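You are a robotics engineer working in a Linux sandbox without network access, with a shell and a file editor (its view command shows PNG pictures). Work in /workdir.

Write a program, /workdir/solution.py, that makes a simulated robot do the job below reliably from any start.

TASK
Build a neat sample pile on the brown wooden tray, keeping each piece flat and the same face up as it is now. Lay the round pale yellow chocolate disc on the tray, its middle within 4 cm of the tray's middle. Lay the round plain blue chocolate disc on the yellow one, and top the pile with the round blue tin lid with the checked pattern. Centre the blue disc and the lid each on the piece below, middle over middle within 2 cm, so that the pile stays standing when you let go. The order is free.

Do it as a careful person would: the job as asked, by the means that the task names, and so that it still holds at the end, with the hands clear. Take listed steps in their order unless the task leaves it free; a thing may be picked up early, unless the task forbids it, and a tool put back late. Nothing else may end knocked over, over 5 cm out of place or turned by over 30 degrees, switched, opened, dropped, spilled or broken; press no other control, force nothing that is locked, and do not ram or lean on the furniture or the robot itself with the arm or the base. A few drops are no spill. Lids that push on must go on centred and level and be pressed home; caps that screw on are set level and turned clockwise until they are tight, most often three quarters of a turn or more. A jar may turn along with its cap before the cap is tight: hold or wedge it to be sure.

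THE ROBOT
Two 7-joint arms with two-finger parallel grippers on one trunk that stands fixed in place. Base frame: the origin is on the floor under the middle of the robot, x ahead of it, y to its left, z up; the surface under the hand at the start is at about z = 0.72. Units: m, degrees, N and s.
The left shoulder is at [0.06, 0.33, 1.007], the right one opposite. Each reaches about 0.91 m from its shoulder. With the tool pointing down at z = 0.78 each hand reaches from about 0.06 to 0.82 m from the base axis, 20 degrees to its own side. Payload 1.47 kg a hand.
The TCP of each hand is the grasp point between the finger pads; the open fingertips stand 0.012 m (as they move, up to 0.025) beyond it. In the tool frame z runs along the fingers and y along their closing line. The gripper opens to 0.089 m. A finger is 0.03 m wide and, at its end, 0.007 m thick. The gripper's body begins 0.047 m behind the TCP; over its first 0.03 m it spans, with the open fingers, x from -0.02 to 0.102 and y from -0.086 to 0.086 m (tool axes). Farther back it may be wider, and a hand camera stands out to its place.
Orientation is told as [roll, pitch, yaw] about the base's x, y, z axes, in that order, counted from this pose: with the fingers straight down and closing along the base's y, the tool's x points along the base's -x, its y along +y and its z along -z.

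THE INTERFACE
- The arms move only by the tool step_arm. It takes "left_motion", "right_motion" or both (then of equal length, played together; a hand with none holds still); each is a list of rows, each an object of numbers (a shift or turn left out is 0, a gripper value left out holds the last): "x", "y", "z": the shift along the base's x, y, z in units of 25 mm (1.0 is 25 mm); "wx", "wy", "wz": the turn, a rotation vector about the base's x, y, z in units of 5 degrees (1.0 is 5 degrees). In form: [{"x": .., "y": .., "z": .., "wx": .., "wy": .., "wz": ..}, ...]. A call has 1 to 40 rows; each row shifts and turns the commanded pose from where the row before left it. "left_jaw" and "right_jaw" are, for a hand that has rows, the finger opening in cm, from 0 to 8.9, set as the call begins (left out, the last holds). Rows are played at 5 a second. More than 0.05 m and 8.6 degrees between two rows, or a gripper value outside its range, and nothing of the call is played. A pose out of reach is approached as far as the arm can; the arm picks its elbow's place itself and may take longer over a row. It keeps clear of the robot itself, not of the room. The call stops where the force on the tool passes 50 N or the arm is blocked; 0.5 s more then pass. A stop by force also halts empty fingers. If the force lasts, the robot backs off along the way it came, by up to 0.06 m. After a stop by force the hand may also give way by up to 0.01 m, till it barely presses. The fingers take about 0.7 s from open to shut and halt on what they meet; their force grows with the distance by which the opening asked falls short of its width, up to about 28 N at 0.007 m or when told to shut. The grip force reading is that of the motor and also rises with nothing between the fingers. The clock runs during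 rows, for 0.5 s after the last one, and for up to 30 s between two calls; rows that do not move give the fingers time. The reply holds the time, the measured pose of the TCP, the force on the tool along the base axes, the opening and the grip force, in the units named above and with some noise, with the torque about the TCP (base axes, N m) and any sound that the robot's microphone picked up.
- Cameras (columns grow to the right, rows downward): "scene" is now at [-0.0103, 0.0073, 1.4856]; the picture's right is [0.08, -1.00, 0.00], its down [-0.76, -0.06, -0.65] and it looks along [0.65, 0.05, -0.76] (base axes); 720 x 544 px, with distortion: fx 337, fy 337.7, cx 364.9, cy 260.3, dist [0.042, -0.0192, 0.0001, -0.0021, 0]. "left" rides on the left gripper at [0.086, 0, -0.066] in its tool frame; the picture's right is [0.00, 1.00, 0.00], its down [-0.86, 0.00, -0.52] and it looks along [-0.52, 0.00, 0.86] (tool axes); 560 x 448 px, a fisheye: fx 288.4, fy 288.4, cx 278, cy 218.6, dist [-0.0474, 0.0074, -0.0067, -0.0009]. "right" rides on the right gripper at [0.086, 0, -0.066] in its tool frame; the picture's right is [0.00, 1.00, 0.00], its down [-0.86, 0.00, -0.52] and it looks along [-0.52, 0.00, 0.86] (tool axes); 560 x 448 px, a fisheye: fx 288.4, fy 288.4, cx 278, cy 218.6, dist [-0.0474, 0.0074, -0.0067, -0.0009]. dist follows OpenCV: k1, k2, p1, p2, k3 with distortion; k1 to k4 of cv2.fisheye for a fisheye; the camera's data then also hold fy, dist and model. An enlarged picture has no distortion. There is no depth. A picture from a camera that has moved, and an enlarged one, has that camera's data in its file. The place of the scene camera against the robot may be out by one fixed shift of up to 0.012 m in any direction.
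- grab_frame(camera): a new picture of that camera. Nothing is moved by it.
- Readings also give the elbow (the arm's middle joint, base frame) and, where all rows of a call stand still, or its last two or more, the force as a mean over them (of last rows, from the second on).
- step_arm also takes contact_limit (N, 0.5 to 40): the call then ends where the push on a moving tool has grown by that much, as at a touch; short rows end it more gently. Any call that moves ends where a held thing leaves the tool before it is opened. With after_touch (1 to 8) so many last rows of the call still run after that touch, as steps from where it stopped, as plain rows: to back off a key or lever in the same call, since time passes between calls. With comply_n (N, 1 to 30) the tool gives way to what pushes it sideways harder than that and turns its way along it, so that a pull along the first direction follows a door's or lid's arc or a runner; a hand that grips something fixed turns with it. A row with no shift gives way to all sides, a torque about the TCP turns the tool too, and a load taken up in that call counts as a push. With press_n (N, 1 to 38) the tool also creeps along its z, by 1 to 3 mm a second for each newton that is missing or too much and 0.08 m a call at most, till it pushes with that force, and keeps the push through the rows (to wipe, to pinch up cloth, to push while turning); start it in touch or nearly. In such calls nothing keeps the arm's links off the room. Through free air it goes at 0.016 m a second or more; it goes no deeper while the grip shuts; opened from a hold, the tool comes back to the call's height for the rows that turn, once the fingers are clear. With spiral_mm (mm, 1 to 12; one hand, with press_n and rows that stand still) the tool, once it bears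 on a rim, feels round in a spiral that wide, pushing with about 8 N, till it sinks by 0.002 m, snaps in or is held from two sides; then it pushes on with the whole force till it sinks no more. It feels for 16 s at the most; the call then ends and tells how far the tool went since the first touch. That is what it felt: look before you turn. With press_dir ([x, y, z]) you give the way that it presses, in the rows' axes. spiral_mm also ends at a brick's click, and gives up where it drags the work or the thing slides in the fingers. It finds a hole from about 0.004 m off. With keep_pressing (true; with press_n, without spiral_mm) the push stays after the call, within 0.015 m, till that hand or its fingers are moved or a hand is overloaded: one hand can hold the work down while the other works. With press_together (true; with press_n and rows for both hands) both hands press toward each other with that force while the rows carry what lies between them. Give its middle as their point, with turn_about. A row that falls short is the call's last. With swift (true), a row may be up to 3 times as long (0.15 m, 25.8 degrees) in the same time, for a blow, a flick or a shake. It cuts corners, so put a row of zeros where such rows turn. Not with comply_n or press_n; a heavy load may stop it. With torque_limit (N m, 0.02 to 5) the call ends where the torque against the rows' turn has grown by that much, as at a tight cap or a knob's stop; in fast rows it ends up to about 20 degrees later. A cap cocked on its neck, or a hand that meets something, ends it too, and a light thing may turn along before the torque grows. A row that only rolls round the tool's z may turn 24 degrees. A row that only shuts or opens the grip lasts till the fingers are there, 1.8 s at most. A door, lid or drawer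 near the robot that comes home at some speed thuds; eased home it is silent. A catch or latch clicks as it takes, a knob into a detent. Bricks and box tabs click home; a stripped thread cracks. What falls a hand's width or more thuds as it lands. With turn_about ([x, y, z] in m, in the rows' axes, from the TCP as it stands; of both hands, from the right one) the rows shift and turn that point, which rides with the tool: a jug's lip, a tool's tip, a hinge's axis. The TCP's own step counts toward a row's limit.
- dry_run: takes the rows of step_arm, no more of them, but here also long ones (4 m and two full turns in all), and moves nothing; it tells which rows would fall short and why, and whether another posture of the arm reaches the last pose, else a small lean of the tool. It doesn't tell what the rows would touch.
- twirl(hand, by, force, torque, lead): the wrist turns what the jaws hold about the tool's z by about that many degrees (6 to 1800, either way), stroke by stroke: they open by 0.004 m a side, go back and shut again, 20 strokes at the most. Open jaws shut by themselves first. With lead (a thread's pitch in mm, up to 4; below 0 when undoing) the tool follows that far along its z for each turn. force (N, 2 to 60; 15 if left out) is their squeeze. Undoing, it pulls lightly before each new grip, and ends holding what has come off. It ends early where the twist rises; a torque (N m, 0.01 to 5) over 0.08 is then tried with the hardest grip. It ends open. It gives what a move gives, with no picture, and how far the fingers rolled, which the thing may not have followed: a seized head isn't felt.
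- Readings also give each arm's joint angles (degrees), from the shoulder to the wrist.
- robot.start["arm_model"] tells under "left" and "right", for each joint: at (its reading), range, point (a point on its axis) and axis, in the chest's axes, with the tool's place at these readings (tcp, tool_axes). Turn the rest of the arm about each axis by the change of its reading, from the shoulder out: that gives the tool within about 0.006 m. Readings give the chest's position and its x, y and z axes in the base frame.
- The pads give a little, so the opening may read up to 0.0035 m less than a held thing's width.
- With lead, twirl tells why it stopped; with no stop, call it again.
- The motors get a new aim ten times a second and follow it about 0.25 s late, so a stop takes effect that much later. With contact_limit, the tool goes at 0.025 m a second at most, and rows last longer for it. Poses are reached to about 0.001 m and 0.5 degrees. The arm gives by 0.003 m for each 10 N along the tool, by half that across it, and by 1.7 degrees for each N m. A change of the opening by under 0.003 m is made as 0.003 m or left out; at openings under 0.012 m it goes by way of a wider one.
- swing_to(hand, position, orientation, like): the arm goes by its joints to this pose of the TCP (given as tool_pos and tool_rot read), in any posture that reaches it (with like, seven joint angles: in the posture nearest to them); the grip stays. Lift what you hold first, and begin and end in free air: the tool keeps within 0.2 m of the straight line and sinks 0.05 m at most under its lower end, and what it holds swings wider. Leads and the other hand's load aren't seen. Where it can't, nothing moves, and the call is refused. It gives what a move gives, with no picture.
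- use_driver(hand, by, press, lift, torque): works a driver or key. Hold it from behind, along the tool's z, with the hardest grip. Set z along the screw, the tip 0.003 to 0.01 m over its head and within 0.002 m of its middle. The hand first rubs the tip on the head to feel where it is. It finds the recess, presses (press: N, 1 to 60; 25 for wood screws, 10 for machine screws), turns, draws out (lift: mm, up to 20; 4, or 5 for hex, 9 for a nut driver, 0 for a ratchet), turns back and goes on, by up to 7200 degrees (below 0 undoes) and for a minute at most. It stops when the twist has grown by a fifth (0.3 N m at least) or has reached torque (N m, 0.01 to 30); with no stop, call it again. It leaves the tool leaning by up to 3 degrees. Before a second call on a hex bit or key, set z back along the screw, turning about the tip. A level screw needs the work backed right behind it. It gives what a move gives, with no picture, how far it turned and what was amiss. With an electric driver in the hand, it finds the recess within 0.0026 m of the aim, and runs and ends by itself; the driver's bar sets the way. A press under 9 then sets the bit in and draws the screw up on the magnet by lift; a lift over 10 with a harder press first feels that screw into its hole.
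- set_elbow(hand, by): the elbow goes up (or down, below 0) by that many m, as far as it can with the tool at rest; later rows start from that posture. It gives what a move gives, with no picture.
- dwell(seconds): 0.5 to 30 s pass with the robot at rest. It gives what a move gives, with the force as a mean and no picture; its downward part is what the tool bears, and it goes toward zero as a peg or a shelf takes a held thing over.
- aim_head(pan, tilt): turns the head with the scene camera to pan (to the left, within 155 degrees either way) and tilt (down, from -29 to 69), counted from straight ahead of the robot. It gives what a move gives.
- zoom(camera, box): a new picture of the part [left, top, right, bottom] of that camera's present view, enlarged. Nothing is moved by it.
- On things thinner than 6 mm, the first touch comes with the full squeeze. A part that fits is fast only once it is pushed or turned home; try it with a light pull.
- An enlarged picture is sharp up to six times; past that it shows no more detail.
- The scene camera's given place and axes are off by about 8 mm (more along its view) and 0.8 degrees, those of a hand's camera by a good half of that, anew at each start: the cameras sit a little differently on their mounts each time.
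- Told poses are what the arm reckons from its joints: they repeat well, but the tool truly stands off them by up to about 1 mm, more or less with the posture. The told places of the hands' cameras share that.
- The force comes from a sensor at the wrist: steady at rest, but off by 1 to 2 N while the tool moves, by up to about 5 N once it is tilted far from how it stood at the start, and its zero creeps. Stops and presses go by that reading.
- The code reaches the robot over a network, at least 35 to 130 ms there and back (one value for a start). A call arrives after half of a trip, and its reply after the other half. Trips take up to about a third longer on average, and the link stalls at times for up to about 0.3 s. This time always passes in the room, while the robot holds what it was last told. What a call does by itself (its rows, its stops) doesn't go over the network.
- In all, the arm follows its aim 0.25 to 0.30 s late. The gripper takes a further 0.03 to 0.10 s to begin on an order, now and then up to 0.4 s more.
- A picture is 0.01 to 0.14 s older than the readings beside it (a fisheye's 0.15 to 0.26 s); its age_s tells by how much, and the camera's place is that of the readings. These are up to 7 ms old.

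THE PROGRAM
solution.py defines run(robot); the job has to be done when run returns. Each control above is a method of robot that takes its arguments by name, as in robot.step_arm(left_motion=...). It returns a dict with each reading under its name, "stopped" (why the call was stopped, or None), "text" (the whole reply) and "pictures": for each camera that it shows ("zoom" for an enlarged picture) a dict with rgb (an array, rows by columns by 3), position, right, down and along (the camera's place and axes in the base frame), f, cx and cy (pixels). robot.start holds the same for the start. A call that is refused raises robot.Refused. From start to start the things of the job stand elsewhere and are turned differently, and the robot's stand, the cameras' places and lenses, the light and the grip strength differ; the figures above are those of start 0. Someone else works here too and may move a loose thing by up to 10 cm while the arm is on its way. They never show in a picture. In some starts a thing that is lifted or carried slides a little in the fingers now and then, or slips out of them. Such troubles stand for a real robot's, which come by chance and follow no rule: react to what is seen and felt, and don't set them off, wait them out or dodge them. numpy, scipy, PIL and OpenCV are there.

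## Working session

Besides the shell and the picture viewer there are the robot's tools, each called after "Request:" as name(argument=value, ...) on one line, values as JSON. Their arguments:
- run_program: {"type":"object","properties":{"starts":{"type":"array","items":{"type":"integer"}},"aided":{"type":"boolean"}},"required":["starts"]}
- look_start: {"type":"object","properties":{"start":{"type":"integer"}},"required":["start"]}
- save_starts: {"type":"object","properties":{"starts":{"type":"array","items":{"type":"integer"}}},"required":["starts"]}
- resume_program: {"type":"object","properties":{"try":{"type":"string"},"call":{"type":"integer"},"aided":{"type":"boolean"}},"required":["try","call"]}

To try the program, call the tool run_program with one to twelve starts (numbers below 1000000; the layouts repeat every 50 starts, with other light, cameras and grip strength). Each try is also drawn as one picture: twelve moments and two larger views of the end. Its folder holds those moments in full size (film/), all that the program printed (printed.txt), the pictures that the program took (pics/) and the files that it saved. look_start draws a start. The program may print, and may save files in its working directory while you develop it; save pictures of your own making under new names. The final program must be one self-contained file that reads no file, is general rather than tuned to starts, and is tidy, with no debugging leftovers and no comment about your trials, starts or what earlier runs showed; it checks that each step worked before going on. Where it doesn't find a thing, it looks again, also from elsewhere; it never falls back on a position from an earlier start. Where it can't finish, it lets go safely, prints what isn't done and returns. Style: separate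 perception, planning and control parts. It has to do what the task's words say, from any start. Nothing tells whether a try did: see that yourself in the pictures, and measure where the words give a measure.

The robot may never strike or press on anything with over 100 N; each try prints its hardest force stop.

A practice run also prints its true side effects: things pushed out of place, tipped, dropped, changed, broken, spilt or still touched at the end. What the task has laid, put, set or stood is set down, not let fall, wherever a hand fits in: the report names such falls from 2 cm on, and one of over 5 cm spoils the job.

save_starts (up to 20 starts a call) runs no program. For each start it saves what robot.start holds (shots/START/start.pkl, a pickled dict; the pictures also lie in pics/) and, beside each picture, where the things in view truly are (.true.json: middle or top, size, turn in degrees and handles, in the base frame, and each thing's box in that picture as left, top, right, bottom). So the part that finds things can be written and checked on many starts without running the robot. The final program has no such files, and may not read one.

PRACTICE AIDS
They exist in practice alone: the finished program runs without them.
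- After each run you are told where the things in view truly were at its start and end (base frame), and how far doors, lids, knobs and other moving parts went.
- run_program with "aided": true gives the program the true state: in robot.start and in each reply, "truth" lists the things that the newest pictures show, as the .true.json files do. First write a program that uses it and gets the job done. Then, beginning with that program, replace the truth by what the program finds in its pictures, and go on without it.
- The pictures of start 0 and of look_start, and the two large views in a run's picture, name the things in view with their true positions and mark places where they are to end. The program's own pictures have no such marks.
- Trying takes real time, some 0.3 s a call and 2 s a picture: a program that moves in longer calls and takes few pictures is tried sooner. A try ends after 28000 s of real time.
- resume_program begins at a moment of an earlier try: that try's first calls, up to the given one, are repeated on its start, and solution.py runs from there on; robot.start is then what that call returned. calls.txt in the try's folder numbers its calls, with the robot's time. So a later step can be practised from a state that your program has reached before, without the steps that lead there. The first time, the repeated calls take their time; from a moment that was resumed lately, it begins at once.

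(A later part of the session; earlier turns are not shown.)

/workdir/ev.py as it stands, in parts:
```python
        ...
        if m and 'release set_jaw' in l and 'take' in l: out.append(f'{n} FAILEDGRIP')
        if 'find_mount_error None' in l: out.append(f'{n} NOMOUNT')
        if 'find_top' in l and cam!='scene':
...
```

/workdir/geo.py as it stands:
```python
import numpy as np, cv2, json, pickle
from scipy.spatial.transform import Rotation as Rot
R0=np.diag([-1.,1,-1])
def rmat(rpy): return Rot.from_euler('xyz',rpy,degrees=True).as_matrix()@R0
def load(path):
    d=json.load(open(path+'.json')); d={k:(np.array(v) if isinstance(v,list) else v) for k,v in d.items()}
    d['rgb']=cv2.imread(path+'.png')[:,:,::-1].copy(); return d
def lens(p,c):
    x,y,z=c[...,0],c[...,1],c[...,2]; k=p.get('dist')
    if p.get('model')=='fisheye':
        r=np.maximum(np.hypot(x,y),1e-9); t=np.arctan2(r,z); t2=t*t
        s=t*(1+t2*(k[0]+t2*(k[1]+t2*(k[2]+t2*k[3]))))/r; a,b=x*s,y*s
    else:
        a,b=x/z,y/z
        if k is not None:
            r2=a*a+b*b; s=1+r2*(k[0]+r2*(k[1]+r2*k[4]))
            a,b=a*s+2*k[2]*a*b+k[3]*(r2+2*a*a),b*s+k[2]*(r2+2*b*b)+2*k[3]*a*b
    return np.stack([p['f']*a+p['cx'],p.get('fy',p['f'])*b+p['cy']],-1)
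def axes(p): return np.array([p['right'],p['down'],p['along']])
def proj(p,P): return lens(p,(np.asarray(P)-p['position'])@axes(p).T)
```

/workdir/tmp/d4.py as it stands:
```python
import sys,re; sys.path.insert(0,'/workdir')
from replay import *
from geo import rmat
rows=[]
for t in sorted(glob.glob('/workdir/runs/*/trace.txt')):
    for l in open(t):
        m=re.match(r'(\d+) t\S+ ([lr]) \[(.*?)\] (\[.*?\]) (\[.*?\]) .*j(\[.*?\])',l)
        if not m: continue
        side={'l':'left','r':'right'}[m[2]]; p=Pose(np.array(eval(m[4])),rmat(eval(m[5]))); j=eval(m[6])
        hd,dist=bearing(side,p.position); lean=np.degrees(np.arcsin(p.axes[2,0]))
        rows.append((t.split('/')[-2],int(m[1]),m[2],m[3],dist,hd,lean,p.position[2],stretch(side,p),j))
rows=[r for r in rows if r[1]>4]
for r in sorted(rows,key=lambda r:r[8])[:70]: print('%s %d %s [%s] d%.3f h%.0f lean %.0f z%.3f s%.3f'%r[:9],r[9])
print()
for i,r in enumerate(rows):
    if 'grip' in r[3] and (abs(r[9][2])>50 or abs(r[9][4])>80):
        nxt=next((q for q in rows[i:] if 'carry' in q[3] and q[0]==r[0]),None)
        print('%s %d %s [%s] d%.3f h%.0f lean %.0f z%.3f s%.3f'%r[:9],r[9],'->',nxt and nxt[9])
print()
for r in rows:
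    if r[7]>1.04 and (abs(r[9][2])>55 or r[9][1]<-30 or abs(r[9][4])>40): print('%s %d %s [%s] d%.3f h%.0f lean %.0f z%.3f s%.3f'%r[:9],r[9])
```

```bash
cd /workdir && sed -i "s/'find_mount_error None'/'find_mount_error None'/" ev.py; python3 ev.py '014*' | cut -c1-1500; grep -h find_mount_error runs/014*/trace.txt | awk '{print $NF}' | sort | tr '\n' ' '; python3 tmp/d4.py | tail -n +71 | grep 014_ | cut -c1-170
```

```text
== 014_start11
   12 yellow r lean 15 turn 0 L1 | 38 blue l lean 20 turn 0 L2 | 42 NOMOUNT | 73 lid r lean 15 turn 0 L3
== 014_start20
   9 NOMOUNT | 15 yellow l lean 15 turn 0 L1 | 41 blue l lean 15 turn 0 L2 | 67 lid l lean 15 turn 0 L3
== 014_start21
   9 NOMOUNT | 15 yellow l lean 30 turn 0 L1 | 41 blue l lean 30 turn 0 L2 | 67 lid l lean 30 turn 0 L3
== 014_start22
   12 yellow r lean 5 turn 0 L1 | 25 STOP[line_up carry]  the held thing left the tool; | 26 setback: the yellow disc slipped out of the right hand | 31 scene | 60 blue r lean 20 turn 0 L2 | 86 lid r lean 5 turn 0 L3
== 014_start23
   12 yellow r lean 30 turn 0 L1 | 38 blue l lean 0 turn 0 L0 | 54 STOP[take]  the held thing left the tool; | 55 setback: the blue disc slipped out of the left hand | 60 scene | 86 blue r lean 30 turn 0 L2 | 113 lid r lean 30 turn 0 L3
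== 014_start24
   9 NOMOUNT | 15 yellow l lean 10 turn 0 L1 | 42 blue l lean 10 turn 0 L2 | 68 lid l lean 10 turn 0 L3
== 014_start25
   9 NOMOUNT | 15 yellow l lean 35 turn 0 L1 | 41 blue l lean 35 turn 0 L2 | 67 lid l lean 35 turn 0 L3
== 014_start26
   9 NOMOUNT | 15 yellow l lean 0 turn 0 L1 | 44 blue l lean 0 turn 0 L2 | 70 lid l lean 0 turn 0 L3 | 72 unwind
== 014_start27
   12 yellow r lean 0 turn 0 L1 | 44 blue l lean 0 turn 0 L2 | 70 lid l lean 0 turn 0 L3
== 014_start28
   12 yellow l lean 25 turn 0 L1 | 44 blue l lean 25 turn 0 L2 | 73 lid r lean 25 turn 0 L3 | 96 ERR tin [-0.3 -0.6 -8. ] [look_at travel] | 98 lid l lean 30 turn 0 L3
== 014_start29
   12 yellow l lean 10 turn 0 L1 | 21 FAILEDGRIP | 22 yellow l lean 10 turn -20 L1 | 24 yellow l lean 10 turn 0 L1 | 47 blue l lean 10 turn 0 L2 | 59 STOP[take]  the held thing left the tool; | 60 setback: the blue disc slipped out of the left hand | 65 scene | 83 STOP[deliver carry]  the held thing left the tool; | 84 setback: the blue disc slipped out of the left hand | 89 tilt cho=11 | 89 scene | 92 yellow disc L1 rise 0.0006 up 147 | 92 blue disc L1 rise 0.0059 up -166 | 92 blue l lean 0 turn 30 L0 | 94 blue disc L1 rise 0.0060 up -166 | 96 blue disc L1 rise 0.0061 up -166 | 105 tilt cho=11 | 113 yellow l lean 10 turn -20 L0 | 116 blue l lean 10 turn 0 L2 | 142 lid l lean 10 turn 0 L3
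== 014_start8
   12 yellow l lean 20 turn 0 L1 | 38 blue l lean 20 turn 0 L2 | 64 lid l lean 20 turn 0 L3
0.62 0.70 0.71 0.82 0.83 0.85 0.91 0.91 0.92 0.92 0.94 0.95 0.95 0.95 0.97 0.97 0.97 0.97 0.97 0.97 0.97 0.97 014_start25 26 l [take grip set_jaw] d0.438 h-31 lean 35 z0.746 s0.256 [-18, 45, 58, 152, 39, -49, -52] -> [35, 53, -18, 85, 49, 11, -35]
014_start26 27 l [take grip set_jaw] d0.577 h-56 lean 0 z0.740 s0.500 [-86, -50, 135, 99, 45, 49, -27] -> [-115, -56, 127, 87, 49, 60, -26]
014_start26 8 l [calibrate travel] d0.681 h-30 lean 55 z1.051 s0.452 [5, 14, 20, 111, -41, 0, 35]
014_start26 16 l [look_at travel] d0.450 h-55 lean 10 z1.049 s0.429 [-13, -28, 56, 119, 27, 69, -21]
014_start26 39 l [look_at travel] d0.450 h-26 lean 10 z1.050 s0.431 [-47, -31, 59, 118, 31, 71, -24]
014_start26 42 l [inspect_tray travel] d0.450 h-26 lean 10 z1.050 s0.431 [-44, -29, 57, 118, 28, 70, -22]
014_start26 71 l [look_at travel] d0.450 h-27 lean 10 z1.050 s0.430 [-86, 26, 125, 119, -25, 68, 20]
014_start28 99 r [park travel] d0.450 h-55 lean 10 z1.050 s0.428 [23, -37, -60, 118, -37, 74, 29]
014_start29 8 l [calibrate travel] d0.680 h-30 lean 55 z1.050 s0.451 [7, 14, 19, 112, -41, 0, 34]
```

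View /workdir/runs/014_start29/film.png

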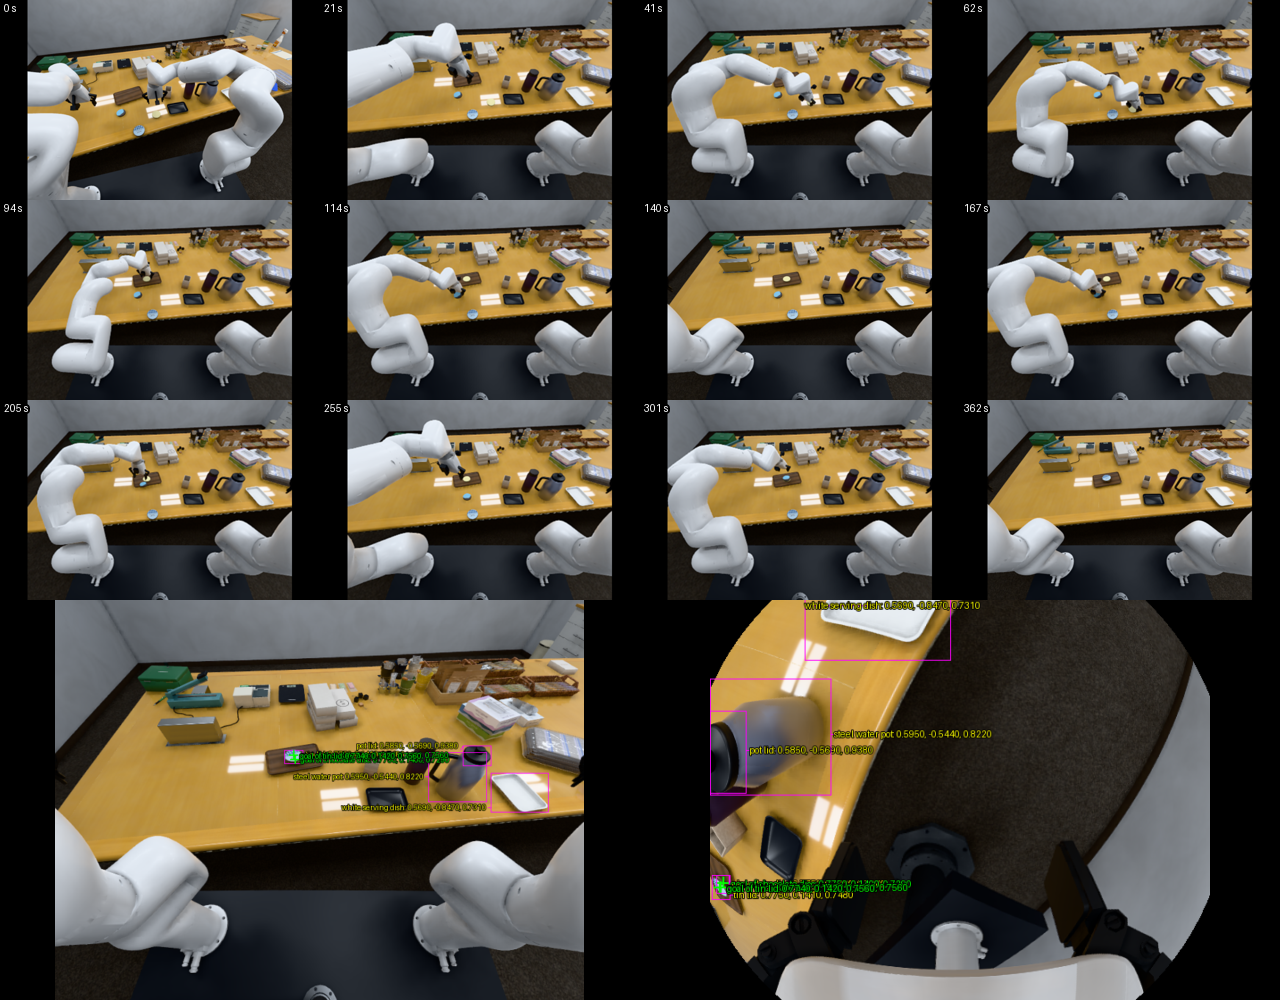

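```bash
cd /workdir && cat build.sh && wc -l src/*.py && cat src/a_head.py src/b_perc.py
```

```text
#!/bin/bash
cd /workdir; cat src/a_head.py src/b_perc.py src/c_plan.py src/d_ctrl.py > solution.py
[ -n "$2" ] && { cat src/y_drop.py; echo "DROPS=$2"; } >> solution.py
[ "$1" = dev ] && cat src/z_dev.py >> solution.py
python3 -c "import ast;ast.parse(open('solution.py').read())" && wc -l solution.py
  134 src/a_head.py
  422 src/b_perc.py
  274 src/c_plan.py
  473 src/d_ctrl.py
   15 src/y_drop.py
   44 src/z_dev.py
 1362 total
"""Pile the yellow disc, the blue disc and the checked tin lid on the wooden tray.

The head camera finds the things roughly; a hand camera, calibrated on the
hand's own fingers, finds them exactly.  Each piece is pinched by its rim,
carried level, and lowered until it touches.  For a tray far away the hand leans
outward, by the same angle when it takes a piece as when it sets it down.  A piece
that no single hand can both take and deliver is passed on by way of the table.
"""
from dataclasses import dataclass

import cv2
import numpy as np
from scipy.ndimage import distance_transform_edt, map_coordinates
from scipy.optimize import least_squares
from scipy.spatial.transform import Rotation

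# =============================================================================
# The things and the robot (metres and degrees)
# =============================================================================


@dataclass(frozen=True)
class Piece:
    name: str
    width: float         # between the fingers
    seen_radius: float   # of the outline in a picture
    seen_depth: float    # of the side wall that shows in the piece's own colour
    levels: tuple        # at which it may lie; the last is its place in the pile


YELLOW = Piece("yellow disc", 0.073, 0.0365, 0.008, (0, 1))
BLUE = Piece("blue disc", 0.073, 0.0360, 0.008, (0, 1, 2))
LID = Piece("tin lid", 0.087, 0.0426, 0.0, (0, 1, 3))
PILE = (YELLOW, BLUE, LID)
THICKNESS = 0.010
LID_HOLLOW = 0.006       # how far the lid's skirt comes down over a disc

TABLE_Z = 0.72
TRAY_HALF = np.array([0.135, 0.085])
TRAY_FLOOR = TABLE_Z + 0.009
TRAY_RIM = TABLE_Z + 0.017
LEVEL_Z = (TABLE_Z, TRAY_FLOOR, TRAY_FLOOR + THICKNESS, TRAY_FLOOR + 2 * THICKNESS - LID_HOLLOW)
WORK_CENTRE, WORK_HALF = np.array([0.65, 0.0]), np.array([0.42, 0.80])

SHOULDERS = {"left": np.array([0.06, 0.33, 1.007]), "right": np.array([0.06, -0.33, 1.007])}
OUTWARD = {"left": 1.0, "right": -1.0}
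OPEN = 0.089
FINGER_HALF = 0.015
CAMERA_IN_TOOL = np.array([0.086, 0.0, -0.066])
CAMERA_LEAN = 31.0
UP = np.array([0.0, 0.0, 1.0])


class Setback(Exception):
    """A step did not work out; the job is looked at anew."""


@dataclass
class Place:
    xy: np.ndarray
    level: int = 0        # on the table, on the tray, second or third in the pile
    rise: float = 0.0     # of the middle, when the piece lies askew with one side on a ledge
    uphill: float = 0.0   # heading towards that ledge

    @property
    def z(self):
        """Height of the middle of the underside of a piece that lies here."""
        return LEVEL_Z[self.level] + self.rise

    @property
    def top(self):
        return at_height(self.xy, self.z + THICKNESS)


@dataclass
class Tray:
    xy: np.ndarray
    yaw: float
    doubt: float = 0.0   # how far from xy the middle may lie, by the picture


@dataclass
class Pose:
    position: np.ndarray
    axes: np.ndarray     # the tool's x, y and z as columns

    def point(self, in_tool):
        return self.position + np.asarray(in_tool) @ self.axes.T

    def in_tool(self, point):
        return (np.asarray(point) - self.position) @ self.axes

    def shifted(self, by):
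        return Pose(self.position + by, self.axes)


def norm(v):
    return float(np.linalg.norm(v))


def direction(heading):
    """Level unit vector at a heading."""
    return np.array([np.cos(np.radians(heading)), np.sin(np.radians(heading)), 0.0])


def heading_of(vector):
    return float(np.degrees(np.arctan2(vector[1], vector[0])))


def grid(centre, half, step):
    """Points (rows along x, columns along y) that cover a rectangle."""
    counts = np.round(np.broadcast_to(half, 2) / step).astype(int)
    xs, ys = (c + step * np.arange(-n, n + 1) for c, n in zip(centre, counts))
    return np.stack(np.meshgrid(xs, ys, indexing="ij"), -1)


def at_height(xy, z):
    xy = np.asarray(xy, float)
    return np.concatenate([xy, np.broadcast_to(z, xy.shape[:-1])[..., None]], -1)


def tray_overhang(tray, xy):
    """Distance of points outside the tray's outline (below 0 inside)."""
    along, across = direction(tray.yaw)[:2], direction(tray.yaw + 90)[:2]
    corner = 0.02
    q = np.abs(np.stack([(xy - tray.xy) @ along, (xy - tray.xy) @ across], -1)) - TRAY_HALF + corner
    return np.linalg.norm(np.maximum(q, 0), axis=-1) + np.minimum(q.max(-1), 0) - corner


def fingertip(opening):
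    """How far the fingertips stand beyond the TCP; they advance as the jaws shut."""
    return float(np.interp(opening, [0.060, 0.073, 0.080, 0.089], [0.0212, 0.0181, 0.0156, 0.0123]))


# =============================================================================
# Perception
# =============================================================================


class View:
    """A picture with its camera, and what of it is not hidden by the hand."""

    def __init__(self, picture, mount_error=np.zeros(6)):
        self.picture = picture
        self.rgb = cv2.GaussianBlur(np.asarray(picture["rgb"], np.float32), (0, 0), 0.7)
        self.set_mount_error(mount_error)
        self.hsv = cv2.cvtColor(self.rgb / 255, cv2.COLOR_RGB2HSV)
        self.clear = np.ones(self.rgb.shape[:2], np.uint8)
        if picture.get("model") == "fisheye":
            rows, columns = np.indices(self.clear.shape)
            self.clear[np.hypot(columns - picture["cx"], rows - picture["cy"]) > 0.97 * picture["f"]] = 0
        self.table_hsv = self._table_colour()

    def set_mount_error(self, error):
        """Move the camera by a shift and a turn, both in its own axes."""
        told = np.array([self.picture[k] for k in ("right", "down", "along")], float).T
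        self.position = np.asarray(self.picture["position"], float) + told @ error[:3]
        self.axes = told @ Rotation.from_rotvec(error[3:]).as_matrix()

    def project(self, points):
        p = self.picture
        x, y, z = np.moveaxis((points - self.position) @ self.axes, -1, 0)
        k = p.get("dist", np.zeros(5))
        if p.get("model") == "fisheye":
            r = np.maximum(np.hypot(x, y), 1e-9)
            t = np.minimum(np.arctan2(r, z), 1.35)
            scale = t * np.polyval([k[3], k[2], k[1], k[0], 1], t * t) / r
            a, b = x * scale, y * scale
        else:
            a, b = (np.clip(v / np.maximum(z, 1e-6), -1.5, 1.5) for v in (x, y))
            r2 = a * a + b * b
            scale = np.polyval([k[4], k[1], k[0], 1], r2)
            a, b = (a * scale + 2 * k[2] * a * b + k[3] * (r2 + 2 * a * a),
                    b * scale + 2 * k[3] * a * b + k[2] * (r2 + 2 * b * b))
        return np.stack([p["f"] * a + p["cx"], p.get("fy", p["f"]) * b + p["cy"]], -1)

    def read(self, image, points):
        """An image's values where the points show, and which points do show."""
        pixels = self.project(points)
        return read_pixels(image, pixels), self.shows(pixels)

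    def shows(self, pixels):
        return read_pixels(self.clear, pixels, order=0) > 0

    def pixel_size(self, point):
        return norm(point - self.position) / self.picture["f"]

    def hide(self, points):
        hull = cv2.convexHull(np.round(self.project(points)).astype(np.int32).reshape(-1, 2))
        cv2.fillConvexPoly(self.clear, hull, 0)
        cv2.polylines(self.clear, [hull], True, 0, 5)

    def hide_hand(self, pose, opening):
        def box(*spans):
            axes = [np.linspace(a, b, 4) for a, b in spans]
            return pose.point(np.stack(np.meshgrid(*axes), -1).reshape(-1, 3))

        tip = fingertip(opening)
        for side in (1, -1):
            inner = side * opening / 2
            self.hide(box((-0.016, 0.016), (inner, inner + side * 0.009), (tip - 0.045, tip)))
            self.hide(box((-0.016, 0.018), (inner, inner + side * 0.042), (-0.07, tip - 0.030)))
        for y in np.arange(-0.06, 0.06, 0.02):
            self.hide(box((0.0, 0.036), (y, y + 0.02), (-0.07, -0.047)))

    def _table_colour(self):
        hue, saturation, value = np.moveaxis(self.hsv, -1, 0)
        wood = (hue > 32) & (hue < 50) & (saturation > 0.45) & (value > 0.3)
        if wood.sum() < 500:
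            return np.array([39.0, 0.65, 0.8])
        return np.median(self.hsv[wood & (value > 0.75 * np.percentile(value[wood], 85))], axis=0)

    def relative_colour(self):
        """Hue, saturation and brightness against the table's, which cancels the light."""
        hue, saturation, value = np.moveaxis(self.hsv, -1, 0)
        return hue - self.table_hsv[0], saturation / self.table_hsv[1], value / self.table_hsv[2]


def read_pixels(image, pixels, order=1):
    return map_coordinates(image, [pixels[..., 1], pixels[..., 0]], order=order, mode="constant")


def table_mask(view):
    hue, saturation, value = view.relative_colour()
    return (np.abs(hue) < 7) & (saturation > 0.72) & (value > 0.66)


def glare_mask(view):
    hue, saturation, value = view.relative_colour()
    return ((hue > -30) & (hue < 25) | (saturation < 0.1)) & (saturation <= 0.8) & (value > 0.92)


def tray_mask(view):
    hue, saturation, value = view.relative_colour()
    return (hue > -28) & (hue < -2.5) & (saturation > 0.2) & (value > 0.22) & (value < 0.78)


def piece_mask(view, piece):
    red, green, blue = np.moveaxis(view.rgb, -1, 0)
    hue, saturation, value = view.relative_colour()
    if piece is YELLOW:
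        tinted = green - blue > np.interp(green, [250, 254], [16, 7])   # overexposure bleaches it
        return (hue > 3) & (hue < 70) & (saturation < 0.7) & (value > 0.6) & tinted
    return (blue - red > 3) & (green > red) & (value > 0.3)


def outline_images(view, piece):
    """Images of which at least one steps up from a piece to what lies around it."""
    red, green, blue = np.moveaxis(view.rgb, -1, 0)
    if piece is YELLOW:
        return [1.5 * (red - green) / (red + 15), 1.5 * blue / (green + 15)]   # wood is redder, glare whiter
    return [(red - blue) / (red + blue + 30)]


def edge_offsets(steps, offsets):
    """For each row of steps across an edge: where the edge lies, and its strength."""
    peak = steps.max(1, keepdims=True)
    near = np.abs(np.arange(len(offsets)) - steps.argmax(1)[:, None]) <= 8
    weights = np.maximum(steps - 0.6 * peak, 0) * near + 1e-9
    return weights @ offsets / weights.sum(1), peak[:, 0]


def robust_fit(misfit, prior, start):
    """Least squares in which far-off measurements lose their say and the prior keeps it."""
    def residuals(state):
        errors = misfit(state)
        return np.r_[errors / np.sqrt(1 + errors ** 2 / 4), prior(state)]

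    return least_squares(residuals, start, x_scale=0.001).x


# ---- The hand camera's mount, from the outline of the open fingers ----------


def finger_outline():
    """Points on the fingers' outline in the tool frame, with a step along it and one out of it."""
    points, along, outward = [], [], []
    for s in (1, -1):
        for start, end, out, count in (
                ((0.011, s * 0.04477, 0.0124), (-0.011, s * 0.04477, 0.0124), (0, -s, 1), 10),
                ((-0.0156, s * 0.04477, 0.008), (-0.0156, s * 0.04492, -0.026), (-1, -s, 0), 12),
                ((0.015, s * 0.05175, 0.009), (0.015, s * 0.05175, -0.003), (0, s, 0), 8),
                ((0.0142, s * 0.048, 0.0123), (0.0142, s * 0.050, 0.0123), (0, 0, 1), 3)):
            points += list(np.linspace(start, end, count))
            along += [np.subtract(end, start) * 0.05] * count
            outward += [np.multiply(out, 0.001)] * count
    return np.array(points), np.array(along), np.array(outward)


def find_mount_error(picture, pose):
    """The camera's error (shift, turn) that puts the open fingers where they show, and the share of them that fits."""
    view = View(picture)
    points, along, outward = finger_outline()
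    brightness = view.rgb.max(2)

    def pixels(error, step=0.0):
        view.set_mount_error(error)
        return view.project(pose.point(points + step))

    def normals(error):
        tangent = pixels(error, along) - pixels(error)
        normal = tangent[:, ::-1] * [1, -1] / np.linalg.norm(tangent, axis=1, keepdims=True)
        return normal * np.sign(np.sum((pixels(error, outward) - pixels(error)) * normal, 1, keepdims=True))

    def step_out(at, normal, gap):
        dark_inside = read_pixels(brightness, at - 2.5 * normal) < 75
        return dark_inside * (read_pixels(brightness, at + gap * normal) - read_pixels(brightness, at - gap * normal))

    def misfit(error):
        return np.sum((pixels(error) - seen) * normal, 1)[found]

    error = np.zeros(6)
    seen, normal, found = pixels(error), normals(error), np.ones(len(points), bool)
    shifts = grid((0, 0), 36, 1.0).reshape(-1, 1, 2)
    for finger in (points[:, 1] > 0, points[:, 1] < 0):
        score = np.clip(step_out(seen[finger] + shifts, normal[finger], 2.0), -20, 50).sum(1)
        seen[finger] += shifts[score.argmax()]
    for span in (0, 4.0, 2.5, 2.0):
        if span:
            offsets, normal, at = np.arange(-span, span + 0.1, 0.25), normals(error), pixels(error)
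            offset, strength = edge_offsets(
                step_out(at[:, None] + offsets[:, None] * normal[:, None], normal[:, None], 1.25), offsets)
            seen, found = at + offset[:, None] * normal, strength > 25
        error = robust_fit(lambda e: misfit(e) / (0.5 if span else 30), lambda e: e / 0.004 * (1 if span else 0.02), error)
    return error, np.sum(np.abs(misfit(error)) < 0.9) / len(points)


# ---- Round pieces -----------------------------------------------------------

RAYS = np.array([direction(a) for a in range(0, 360, 4)])


def tipped(tilt):
    """Axes of a face that is turned out of level about x and y (radians)."""
    return Rotation.from_rotvec([tilt[0], tilt[1], 0.0]).as_matrix()


def rim_points(view, piece, top, axes=np.eye(3)):
    """Where a piece's outline runs: along its top, or its foot where the side faces the camera.

    Gives the points, the outward direction at each, and their depth under the top.
    """
    rays = RAYS @ axes.T
    points = top[..., None, :] + piece.seen_radius * rays
    depths = 0.001 + piece.seen_depth * (np.sum((view.position - points) * rays, -1) > 0)
    return points - depths[..., None] * axes[:, 2], rays, depths


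def rim_steps(view, images, points, rays, gap):
    """The step of the outline images across the rim at these points, and where it shows."""
    inside, outside = view.project(points - gap * rays), view.project(points + gap * rays)
    shows = view.shows(inside) & view.shows(outside)
    steps = [read_pixels(image, outside) - read_pixels(image, inside) for image in images]
    return np.max(steps, axis=0) * shows, shows


def fit_rim(view, piece, images, top, top_doubt, level):
    """Fit the middle of the top, level or askew, to the rim.  Also gives the shares of it that show and that fit."""
    pixel = view.pixel_size(top)
    tolerance = max(0.0011, 0.6 * pixel)
    state = np.r_[top, 0.0, 0.0]
    for span in (3.0, 2.0, 1.5) if level else (8.0, 5.0, 3.0, 1.5):
        offsets = np.arange(-span * tolerance, span * tolerance, 0.25 * pixel)
        rim, rays, depths = rim_points(view, piece, state[:3], tipped(state[3:]))
        steps, shows = rim_steps(view, images, rim[:, None] + offsets[:, None] * rays[:, None], rays[:, None], 1.5 * pixel)
        offset, strength = edge_offsets(steps, offsets)
        shows = shows.all(1)
        found = shows & (strength > 0.06)
        sights = (rim + offset[:, None] * rays - view.position)[found]

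        def misfit(s):
            axes = tipped(s[3:])
            eye, along = (view.position - s[:3]) @ axes, sights @ axes
            edge = eye - along * ((eye[2] + depths[found]) / along[:, 2])[:, None]
            return np.linalg.norm(edge[:, :2], axis=1) - piece.seen_radius

        def prior(s):
            return np.r_[(s[2] - top[2]) / top_doubt, s[3:] / (0.001 if level else 0.15)]

        if found.sum() < 12:
            return top, 0.0, 0.0
        state = robust_fit(lambda s: misfit(s) / (0.6 * tolerance), prior, state)
    return state[:3], shows.mean(), np.sum(np.abs(misfit(state)) < tolerance) / shows.sum()


def face_matches(view, piece, colour, xy, top):
    """Whether the face inside a fitted rim has the piece's look."""
    spots = grid(xy, piece.seen_radius, 0.0015)
    face = np.linalg.norm(spots - xy, axis=-1) < 0.88 * piece.seen_radius
    coloured, shows = view.read(colour, at_height(spots, top))
    coloured, shows = (coloured > 0.5) & face & shows, face & shows
    if shows.sum() < 0.3 * face.sum():
        return False
    share = coloured.sum() / shows.sum()
    if piece is YELLOW:
        return share > 0.7
    red, blue = (view.read(view.rgb[..., channel], at_height(spots, top))[0] for channel in (0, 2))
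    window = np.ones((7, 7), np.uint8)
    swing = np.maximum(cv2.morphologyEx(red, cv2.MORPH_BLACKHAT, window), cv2.morphologyEx(red, cv2.MORPH_TOPHAT, window))
    inner = cv2.erode(coloured.astype(np.uint8), np.ones((5, 5), np.uint8)) > 0
    checked = np.sum(inner & (swing > 0.085 * blue)) / max(inner.sum(), 1)
    if piece is LID:
        return share > 0.8 and checked > 0.11
    saturation = view.read(view.hsv[..., 1], at_height(spots, top))[0]
    return checked < 0.11 and np.sum(coloured & (saturation > 0.22)) > 0.25 * shows.sum()


def find_top(view, piece, centre, half, heights, top_doubt=0.0013, least_shown=0.5):
    """The middle (x, y, z) of the top of a piece in a rectangle, near one of these heights, or None."""
    colour, images = piece_mask(view, piece).astype(np.float32), outline_images(view, piece)
    step = 0.003
    spots = grid(centre, np.add(half, piece.seen_radius), step)
    coloured, shows = view.read(colour, at_height(spots, np.mean(heights)))
    size = 2 * int(piece.seen_radius / step) + 1
    disc = cv2.getStructuringElement(cv2.MORPH_ELLIPSE, (size, size)).astype(np.float32)
    share = cv2.filter2D((coloured * shows).astype(np.float32), -1, disc / disc.sum(), borderType=cv2.BORDER_CONSTANT)
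    around = cv2.blur((coloured * shows).astype(np.float32), (2 * size, 2 * size))
    promise = np.where(share > 0.2, share - around, 0)

    best, best_fit = None, 0.6
    for _ in range(6):
        if promise.max() <= 0.08:
            break
        seed = spots.reshape(-1, 2)[promise.argmax()]
        promise[np.linalg.norm(spots - seed, axis=-1) < 0.025] = 0
        gap = max(0.0025, 1.2 * view.pixel_size(at_height(seed, heights[0])))
        guesses = np.concatenate([at_height(grid(seed, 0.021, 0.003).reshape(-1, 2), z) for z in heights])
        steps = rim_steps(view, images, rim_points(view, piece, guesses)[0], RAYS, gap)[0]
        guess = guesses[np.clip(steps, 0, 0.3).mean(1).argmax()]
        top, shown, fit = fit_rim(view, piece, images, guess, top_doubt, level=True)
        if fit < 0.88:
            askew = fit_rim(view, piece, images, guess, top_doubt, level=False)
            if askew[2] > max(fit + 0.12, 0.75):
                top, shown, fit = askew[0], askew[1], askew[2] - 0.12
        if (shown >= least_shown and fit > best_fit and np.all(np.abs(top[:2] - centre) <= np.add(half, 0.005))
                and face_matches(view, piece, colour, top[:2], top[2])):
            best, best_fit = top, fit
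    return best


def resting_place(piece, top, tray, others):
    """How a piece rests whose top is seen here: flat, or askew on the tray's rim or on another piece."""
    xy, radius = top[:2], piece.width / 2
    outside = tray_overhang(tray, xy) + 0.002
    outward = [tray_overhang(tray, xy + 0.001 * step) + 0.002 - outside for step in np.eye(2)]
    ledges = [(abs(outside), TRAY_RIM, outward)]
    ledges += [(norm(place.xy - xy) - other.width / 2, place.top[2], place.xy - xy) for other, place in others.items()]
    level = int(outside < 0)
    raised = level == 1 or any(gap < 0 for gap, _, _ in ledges)
    options = [Place(xy, flat) for flat in piece.levels if (flat > 0) == raised and abs(outside) > radius - 0.006]
    for gap, height, towards in ledges:
        if 0 <= gap < radius + 0.002 and height > LEVEL_Z[level]:
            rise = radius * np.sin(np.arctan2(height - LEVEL_Z[level], radius + gap))
            options.append(Place(xy, level, rise, heading_of(towards)))
    return min(options, key=lambda place: abs(place.top[2] - top[2]))


def find_piece(view, piece, near, half, tray, others, least_shown=0.5):
    """The place of a piece that lies within a rectangle, or None."""
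    top = find_top(view, piece, near, half, [LEVEL_Z[level] + THICKNESS for level in piece.levels], least_shown=least_shown)
    return None if top is None else resting_place(piece, top, tray, others)


# ---- The tray and the free table --------------------------------------------


def find_tray(view, centre, half, known=None):
    """The tray that best explains the brown in a rectangle, or None.

    Where the picture leaves a choice, the tray stays nearest to the known one.
    """
    evidence = tray_mask(view).astype(np.float32) - table_mask(view)
    evidence -= 0.3 * (evidence == 0) * glare_mask(view) * ~piece_mask(view, YELLOW)

    def best_match(centre, half, step, yaws):
        spots = grid(centre, np.add(half, 0.18), step)
        brown, shows = view.read(evidence, at_height(spots, TRAY_RIM - 0.003))
        brown = (brown * shows).astype(np.float32)
        scores = []
        for yaw in yaws:
            overhang = tray_overhang(Tray(np.zeros(2), yaw), grid((0, 0), 0.18, step))
            shape = np.clip(0.5 - overhang / step, 0, 1)
            if known is None:
                shape = 1.5 * shape - 0.5 * (overhang < 0.02)   # no brown just outside
            scores.append(cv2.matchTemplate(brown, shape.astype(np.float32), cv2.TM_CCORR) * step ** 2)
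        scores, margin = np.array(scores), round(0.18 / step)
        middles = spots[margin:-margin, margin:-margin]
        close = (scores > scores.max() - 0.0004).any(0)
        if known is not None:
            scores -= 0.003 * np.linalg.norm(middles - known.xy, axis=-1)
        turn, row, column = np.unravel_index(scores.argmax(), scores.shape)
        xy = middles[row, column]
        tray = Tray(xy, yaws[turn], np.linalg.norm(middles[close] - xy, axis=-1).max())
        overhang = tray_overhang(tray, spots)
        return tray, brown[overhang < 0], brown[(overhang > 0.008) & (overhang < 0.035) & shows]

    rough = best_match(centre, half, 0.006, np.arange(0, 180, 6.0))[0]
    tray, inside, border = best_match(rough.xy, 0.012, 0.002, rough.yaw + np.arange(-5, 6.0))
    tray.doubt = max(tray.doubt, rough.doubt - 0.006)
    brown, bare = np.mean(inside > 0.5), np.mean(inside < -0.5)
    if known is not None:
        return tray if brown > 0.08 and bare < 0.15 * brown else None
    return tray if brown > 0.5 and bare < 0.1 and np.sum(border < 0) > 0.55 * len(border) else None


class Floorplan:
    """Which spots of the table top are taken, as a view shows it."""

    STEP = 0.004

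    def __init__(self, view, centre, half):
        self.spots = grid(centre, half, self.STEP)
        bare, shows = view.read((table_mask(view) | glare_mask(view)).astype(np.float32), at_height(self.spots, TABLE_Z))
        self.past_edge = np.maximum.accumulate((bare > 0.5) & shows, axis=0)   # from the robot's side
        taken = ((bare < 0.5) & shows).astype(np.uint8)
        self.mark(cv2.morphologyEx(taken, cv2.MORPH_OPEN, np.ones((3, 3), np.uint8)) > 0)

    def mark(self, taken):
        self.taken = taken
        self.distances = np.ones(taken.shape)
        if taken.any():
            self.distances = (distance_transform_edt(~taken) - distance_transform_edt(taken)) * self.STEP

    def within(self, xy, radius):
        return np.linalg.norm(self.spots - xy, axis=-1) < radius

    def clearance(self, xy):
        """Distance from points to the nearest spot that is taken (below 0 on such spots)."""
        cells = (np.asarray(xy) - self.spots[0, 0]) / self.STEP
        return map_coordinates(self.distances, [cells[..., 0], cells[..., 1]], order=1, mode="nearest")


def map_table(view, tray, places):
    """What stands on the table apart from the tray and the pieces."""
    plan = Floorplan(view, WORK_CENTRE, WORK_HALF)
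    loose = [plan.within(place.xy, 0.065) for place in places] + [tray_overhang(tray, plan.spots) < 0.025]
    plan.mark(plan.taken & ~np.any(loose, axis=0))
    return plan


def map_surroundings(view, piece, place, tray, others):
    """What could be in the way of fingers that come down round a piece."""
    plan = Floorplan(view, place.xy, 0.2)
    overhang = tray_overhang(tray, plan.spots)
    taken = plan.taken & plan.past_edge & ~plan.within(place.xy, piece.width / 2 + 0.008)
    if place.level > 0:
        taken &= overhang > 0.01
    if place.level < 2:
        taken |= (overhang < 0) & (overhang > -0.012)
    for other in others.values():
        if other.top[2] > place.z + 0.002:
            taken |= plan.within(other.xy, YELLOW.width / 2)
    plan.mark(taken)
    return plan
```

```bash
cd /workdir && cat src/c_plan.py
```

```text
# =============================================================================
# Planning
# =============================================================================

LEANS = range(0, 55, 5)
STRETCH = (0.19, 0.265, 0.630, 0.642)   # shoulder to wrist: least, at ease from and to, most
TIP_GAP = 0.0008                 # between shut fingertips and the underside of the piece
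CARRY_Z = TRAY_RIM + 0.015       # of the underside of a carried piece
GOOD_ENOUGH = {YELLOW: 0.88, BLUE: 0.5, LID: 0.32}   # shares of the miss that the task allows
RING_RADIUS, RING_Z, RING_LEAN, PARK_HEADING = 0.45, 1.05, 10.0, 55.0


@dataclass
class Move:
    """One hand takes a piece to a spot; the piece is then on the pile, or on its way there."""
    piece: Piece
    side: str
    lean: float
    heading: float   # of the hand as it takes the piece
    goal: Place
    onto_pile: bool


def attitude(heading, lean):
    """Tool axes with the camera on the far side and the fingers leaning outward."""
    ahead, angle = direction(heading), np.radians(lean)
    x, z = np.cos(angle) * ahead + np.sin(angle) * UP, np.sin(angle) * ahead - np.cos(angle) * UP
    return np.column_stack([x, np.cross(z, x), z])


def bearing(side, xy):
    """Heading and level distance of a point from a shoulder."""
    reach = xy[:2] - SHOULDERS[side][:2]
    return heading_of(reach), norm(reach)


def ring_pose(side, heading):
    """A pose on the arc, above everything on the table, along which an empty hand travels."""
    xy = (SHOULDERS[side] + RING_RADIUS * direction(heading))[:2]
    return Pose(at_height(xy, RING_Z), attitude(heading, RING_LEAN))


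def lookout_pose(side, inward):
    """A high pose with the camera looking straight down on the table."""
    heading = -OUTWARD[side] * inward
    return Pose(at_height((SHOULDERS[side] + 0.56 * direction(heading))[:2], RING_Z), attitude(heading, 35))


def calibration_pose(side, inward):
    """A high pose in which the camera sees the fingers against the middle of the table."""
    heading = -OUTWARD[side] * inward
    return Pose(at_height((SHOULDERS[side] + 0.68 * direction(heading))[:2], RING_Z), attitude(heading, 55))


def hover_z(goal):
    """Height of the underside of a piece that is carried over its goal."""
    return max(CARRY_Z, goal.z + 0.018)


def lowest_corner(opening):
    """The fingertips' near corner in the tool frame; it is their lowest point when the hand leans."""
    return np.array([-FINGER_HALF, 0.0, fingertip(opening)])


def grip_pose(piece, place, heading, lean):
    """The pose in which the shut pads cover as much as they can of the rim at its widest."""
    behind = min(FINGER_HALF, 0.0012 / np.tan(np.radians(max(lean, 1))))
    axes = attitude(heading, lean)
    corner = at_height(place.xy, place.z + TIP_GAP) - behind * direction(heading)
    return Pose(corner - axes @ lowest_corner(piece.width - 0.002), axes)


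def look_pose(point, heading, lean, distance):
    """A pose from which the camera sees a point clear of the fingers, from as near upright as can be."""
    slant = np.radians(lean - CAMERA_LEAN + np.clip(CAMERA_LEAN - lean, 3, 15))
    axes = attitude(heading, lean)
    camera = point + distance * (np.cos(slant) * UP - np.sin(slant) * direction(heading))
    return Pose(camera - axes @ CAMERA_IN_TOOL, axes)


def stretch(side, pose):
    """Distance from the shoulder to the wrist joint."""
    reach = pose.point([0, 0, -0.247]) - SHOULDERS[side]
    along = reach @ pose.axes[:, 2]
    return np.hypot(along, norm(reach - along * pose.axes[:, 2]) - 0.076)


def roomy_look_pose(side, point, heading, lean, distance):
    """A look pose that leans less than asked where the arm would have to fold up for it."""
    poses = [look_pose(point, heading, less, distance) for less in range(lean, -1, -5)]
    return next((pose for pose in poses if stretch(side, pose) > 0.21), poses[-1])


def strain(side, piece, place, lean, turn=0.0):
    """How hard it is for a hand to hold a piece at a place: 0 at ease, infinite out of reach."""
    heading, distance = bearing(side, place.xy)
    least, easy_from, easy_to, most = STRETCH
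    length = stretch(side, grip_pose(piece, place, heading + turn, lean))
    if not least <= length <= most or distance < 0.27 + 0.0035 * lean or heading * OUTWARD[side] < -62:
        return np.inf
    return 1000 * max(0.0, easy_from - length, length - easy_to)


def run_up(piece, lean):
    """How far behind its grip pose a hand comes down so as to slide round a piece that barely fits."""
    if OPEN - piece.width > 0.008:
        return 0.0
    return 0.016 + min(FINGER_HALF, THICKNESS / np.tan(np.radians(max(lean, 1))))


def approach_opening(piece):
    return min(OPEN, piece.width + 0.010)


def pile_spot(tray):
    """Where the pile goes: the tray's middle, or a little short of it when that is at arm's length."""
    heading, distance = min((bearing(side, tray.xy) for side in SHOULDERS), key=lambda b: b[1])
    short = np.interp(distance, [0.79, 0.83, 0.865, 0.875], [0.0, 0.018, 0.022, 0.031])
    return Place(tray.xy - short * direction(heading)[:2], 1)


class World:
    """What is known of the things on the table."""

    def __init__(self):
        self.tray = None
        self.places = {}
        self.floorplan = None
        self.surroundings = {}   # of the pieces that were seen from close by
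        self.failed_grips = []   # where, and with which heading
        self.mirages = []        # pieces, and spots at which they did not show from close by

    def others(self, piece):
        return {other: place for other, place in self.places.items() if other is not piece}

    def sight(self, view, piece, near, half, least_shown=0.5):
        """Take a piece's place from a view.  False if it doesn't show there."""
        place = find_piece(view, piece, near, half, self.tray, self.others(piece), least_shown)
        if place is not None:
            self.places[piece] = place
        return place is not None

    def doubts(self, piece, place):
        return any(other is piece and norm(place.xy - xy) < 0.13 for other, xy in self.mirages)

    def goal(self, piece):
        level = PILE.index(piece) + 1
        return pile_spot(self.tray) if piece is YELLOW else Place(self.places[PILE[level - 2]].xy, level)

    def miss(self, piece):
        """How far a piece lies from where the task wants it, as a share of what the task allows."""
        place, level = self.places.get(piece), PILE.index(piece) + 1
        if place is None or place.level != level or place.rise:
            return np.inf
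        if piece is YELLOW:
            return norm(place.xy - self.tray.xy) / 0.04
        return norm(place.xy - self.places[PILE[level - 2]].xy) / 0.02

    def undone(self):
        """The pieces from the lowest one that is not yet well placed on up."""
        for index, piece in enumerate(PILE):
            if self.miss(piece) > GOOD_ENOUGH[piece]:
                return PILE[index:]
        return ()

    def in_the_way(self, piece):
        """The topmost later piece that lies on this one or on its goal, or None."""
        here, goal = self.places[piece], self.goal(piece)
        found = [other for other in PILE[PILE.index(piece) + 1:] if other in self.places
                 and (norm(self.places[other].xy - goal.xy) < 0.10 and self.places[other].level > 0
                      or norm(self.places[other].xy - here.xy) < 0.08 and self.places[other].z > here.z + 0.002)]
        return max(found, key=lambda other: self.places[other].z, default=None)

    def hindrance(self, piece, heading, lean):
        """What speaks against a grip: a like one that failed, jaws not across a slope, things under the fingers."""
        place, ahead, aside = self.places[piece], direction(heading)[:2], direction(heading + 90)[:2]
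        xy = place.xy
        cost = 60 * sum(norm(xy - where) < 0.012 and abs(heading - tried) < 15 for where, tried in self.failed_grips)
        if place.rise:
            cost += 150 * abs(aside @ direction(place.uphill)[:2])
        elif piece in self.surroundings:
            half = approach_opening(piece) / 2 + 0.007
            footprint = [xy + along * ahead + across * aside for across in (half, -half)
                         for along in np.linspace(-0.02 - run_up(piece, lean), 0.018, 6)]
            cost += 6000 * np.clip(0.012 - self.surroundings[piece].clearance(footprint).min(), 0, 0.024)
        return cost

    def bare_spots(self, piece):
        """Places on the table with room for a piece and the fingers, and what each lacks of ample room."""
        spots = grid((0.56, 0.0), (0.18, 0.42), 0.03).reshape(-1, 2)
        gaps = [self.floorplan.clearance(spots), tray_overhang(self.tray, spots)]
        gaps += [np.linalg.norm(spots - place.xy, axis=-1) - LID.width / 2 for place in self.others(piece).values()]
        return [(Place(xy), max(0.0, 0.13 - gap)) for xy, gap in zip(spots, np.min(gaps, axis=0)) if gap > 0.075]


def plan_grips(piece, place, hindrance=None):
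    """Cost, hand, lean and heading of each way to take a piece; an upright, straight hand grips best."""
    grips = []
    for side in SHOULDERS:
        straight, distance = bearing(side, place.xy)
        for lean in LEANS:
            cost, turn = min((0.5 * abs(turn) + strain(side, piece, place, lean, turn)
                              + (hindrance(piece, straight + turn, lean) if hindrance else 0), turn)
                             for turn in (range(-80, 81, 10) if hindrance else (0,)))
            if np.isfinite(cost):
                grips.append((cost + lean + 10 * distance, side, lean, straight + turn))
    return grips


def best_move(piece, grips, goal, onto_pile):
    """Cost and move for the easiest of these grips that can also deliver the piece."""
    options = [(cost + strain(side, piece, goal, lean), Move(piece, side, lean, heading, goal, onto_pile))
               for cost, side, lean, heading in grips]
    return min(options, key=lambda option: option[0], default=(np.inf, None))


def plan_to_pile(world, piece):
    """The next move that brings a piece to the pile: directly, or by way of the table, where it is laid flat."""
    start, goal = world.places[piece], world.goal(piece)
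    grips = plan_grips(piece, start, world.hindrance)
    cost, best = (np.inf, None) if start.rise else best_move(piece, grips, goal, True)
    least = min((grip[0] for grip in grips), default=np.inf) + min((g[2] for g in plan_grips(piece, goal)), default=np.inf)
    for spot, lack in world.bare_spots(piece):
        detour = 20 + 300 * lack + 10 * norm(spot.xy - start.xy)
        if detour + least < cost:
            first, move = best_move(piece, grips, spot, False)
            total = detour + first + best_move(piece, plan_grips(piece, spot), goal, True)[0]
            if total < cost:
                cost, best = total, move
    if not np.isfinite(cost):
        raise Setback(f"no hand can bring the {piece.name} to the pile")
    return best


def plan_aside(world, piece):
    """A move that takes a piece to a bare spot of the table."""
    start, cost, best = world.places[piece], np.inf, None
    grips = plan_grips(piece, start, world.hindrance)
    for spot, lack in world.bare_spots(piece):
        effort, move = best_move(piece, grips, spot, False)
        effort += 300 * lack + 30 * norm(spot.xy - start.xy)
        if effort < cost:
            cost, best = effort, move
    if best is None:
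        raise Setback(f"there is no room to lay the {piece.name} aside")
    return best


def plan_move(world):
    """The next move of the job, or None when the pile is complete."""
    for piece in world.undone()[:1]:
        blocker = world.in_the_way(piece)
        return plan_aside(world, blocker) if blocker else plan_to_pile(world, piece)
    return None


def plan_route(world, side, piece, start, end):
    """Points of a bow from start to end that keeps a carried piece away from what is on the table."""
    along = np.linspace(0, 1, max(3, int(norm(end - start) / 0.03)))[:, None]
    across = (end - start)[::-1] * [1, -1]
    routes = [start + along * (end - start) + bow * 4 * along * (1 - along) * across
              for bow in (0, 0.1, -0.1, 0.2, -0.2, 0.3, -0.3)]

    def cost(route):
        reach = np.linalg.norm(route - SHOULDERS[side][:2], axis=1)
        beyond = max(reach.max() - reach[[0, -1]].max(), min(reach[[0, -1]].min(), 0.45) - reach.min())
        near = np.maximum(0, 0.18 - world.floorplan.clearance(route))
        for place in world.others(piece).values():
            near += (place.level == 0) * np.maximum(0, 0.10 - np.linalg.norm(route - place.xy, axis=1))
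        return np.linalg.norm(np.diff(route, axis=0), axis=1).sum() + 100 * np.mean(near ** 2) + 20 * beyond

    return min(routes, key=cost)
```

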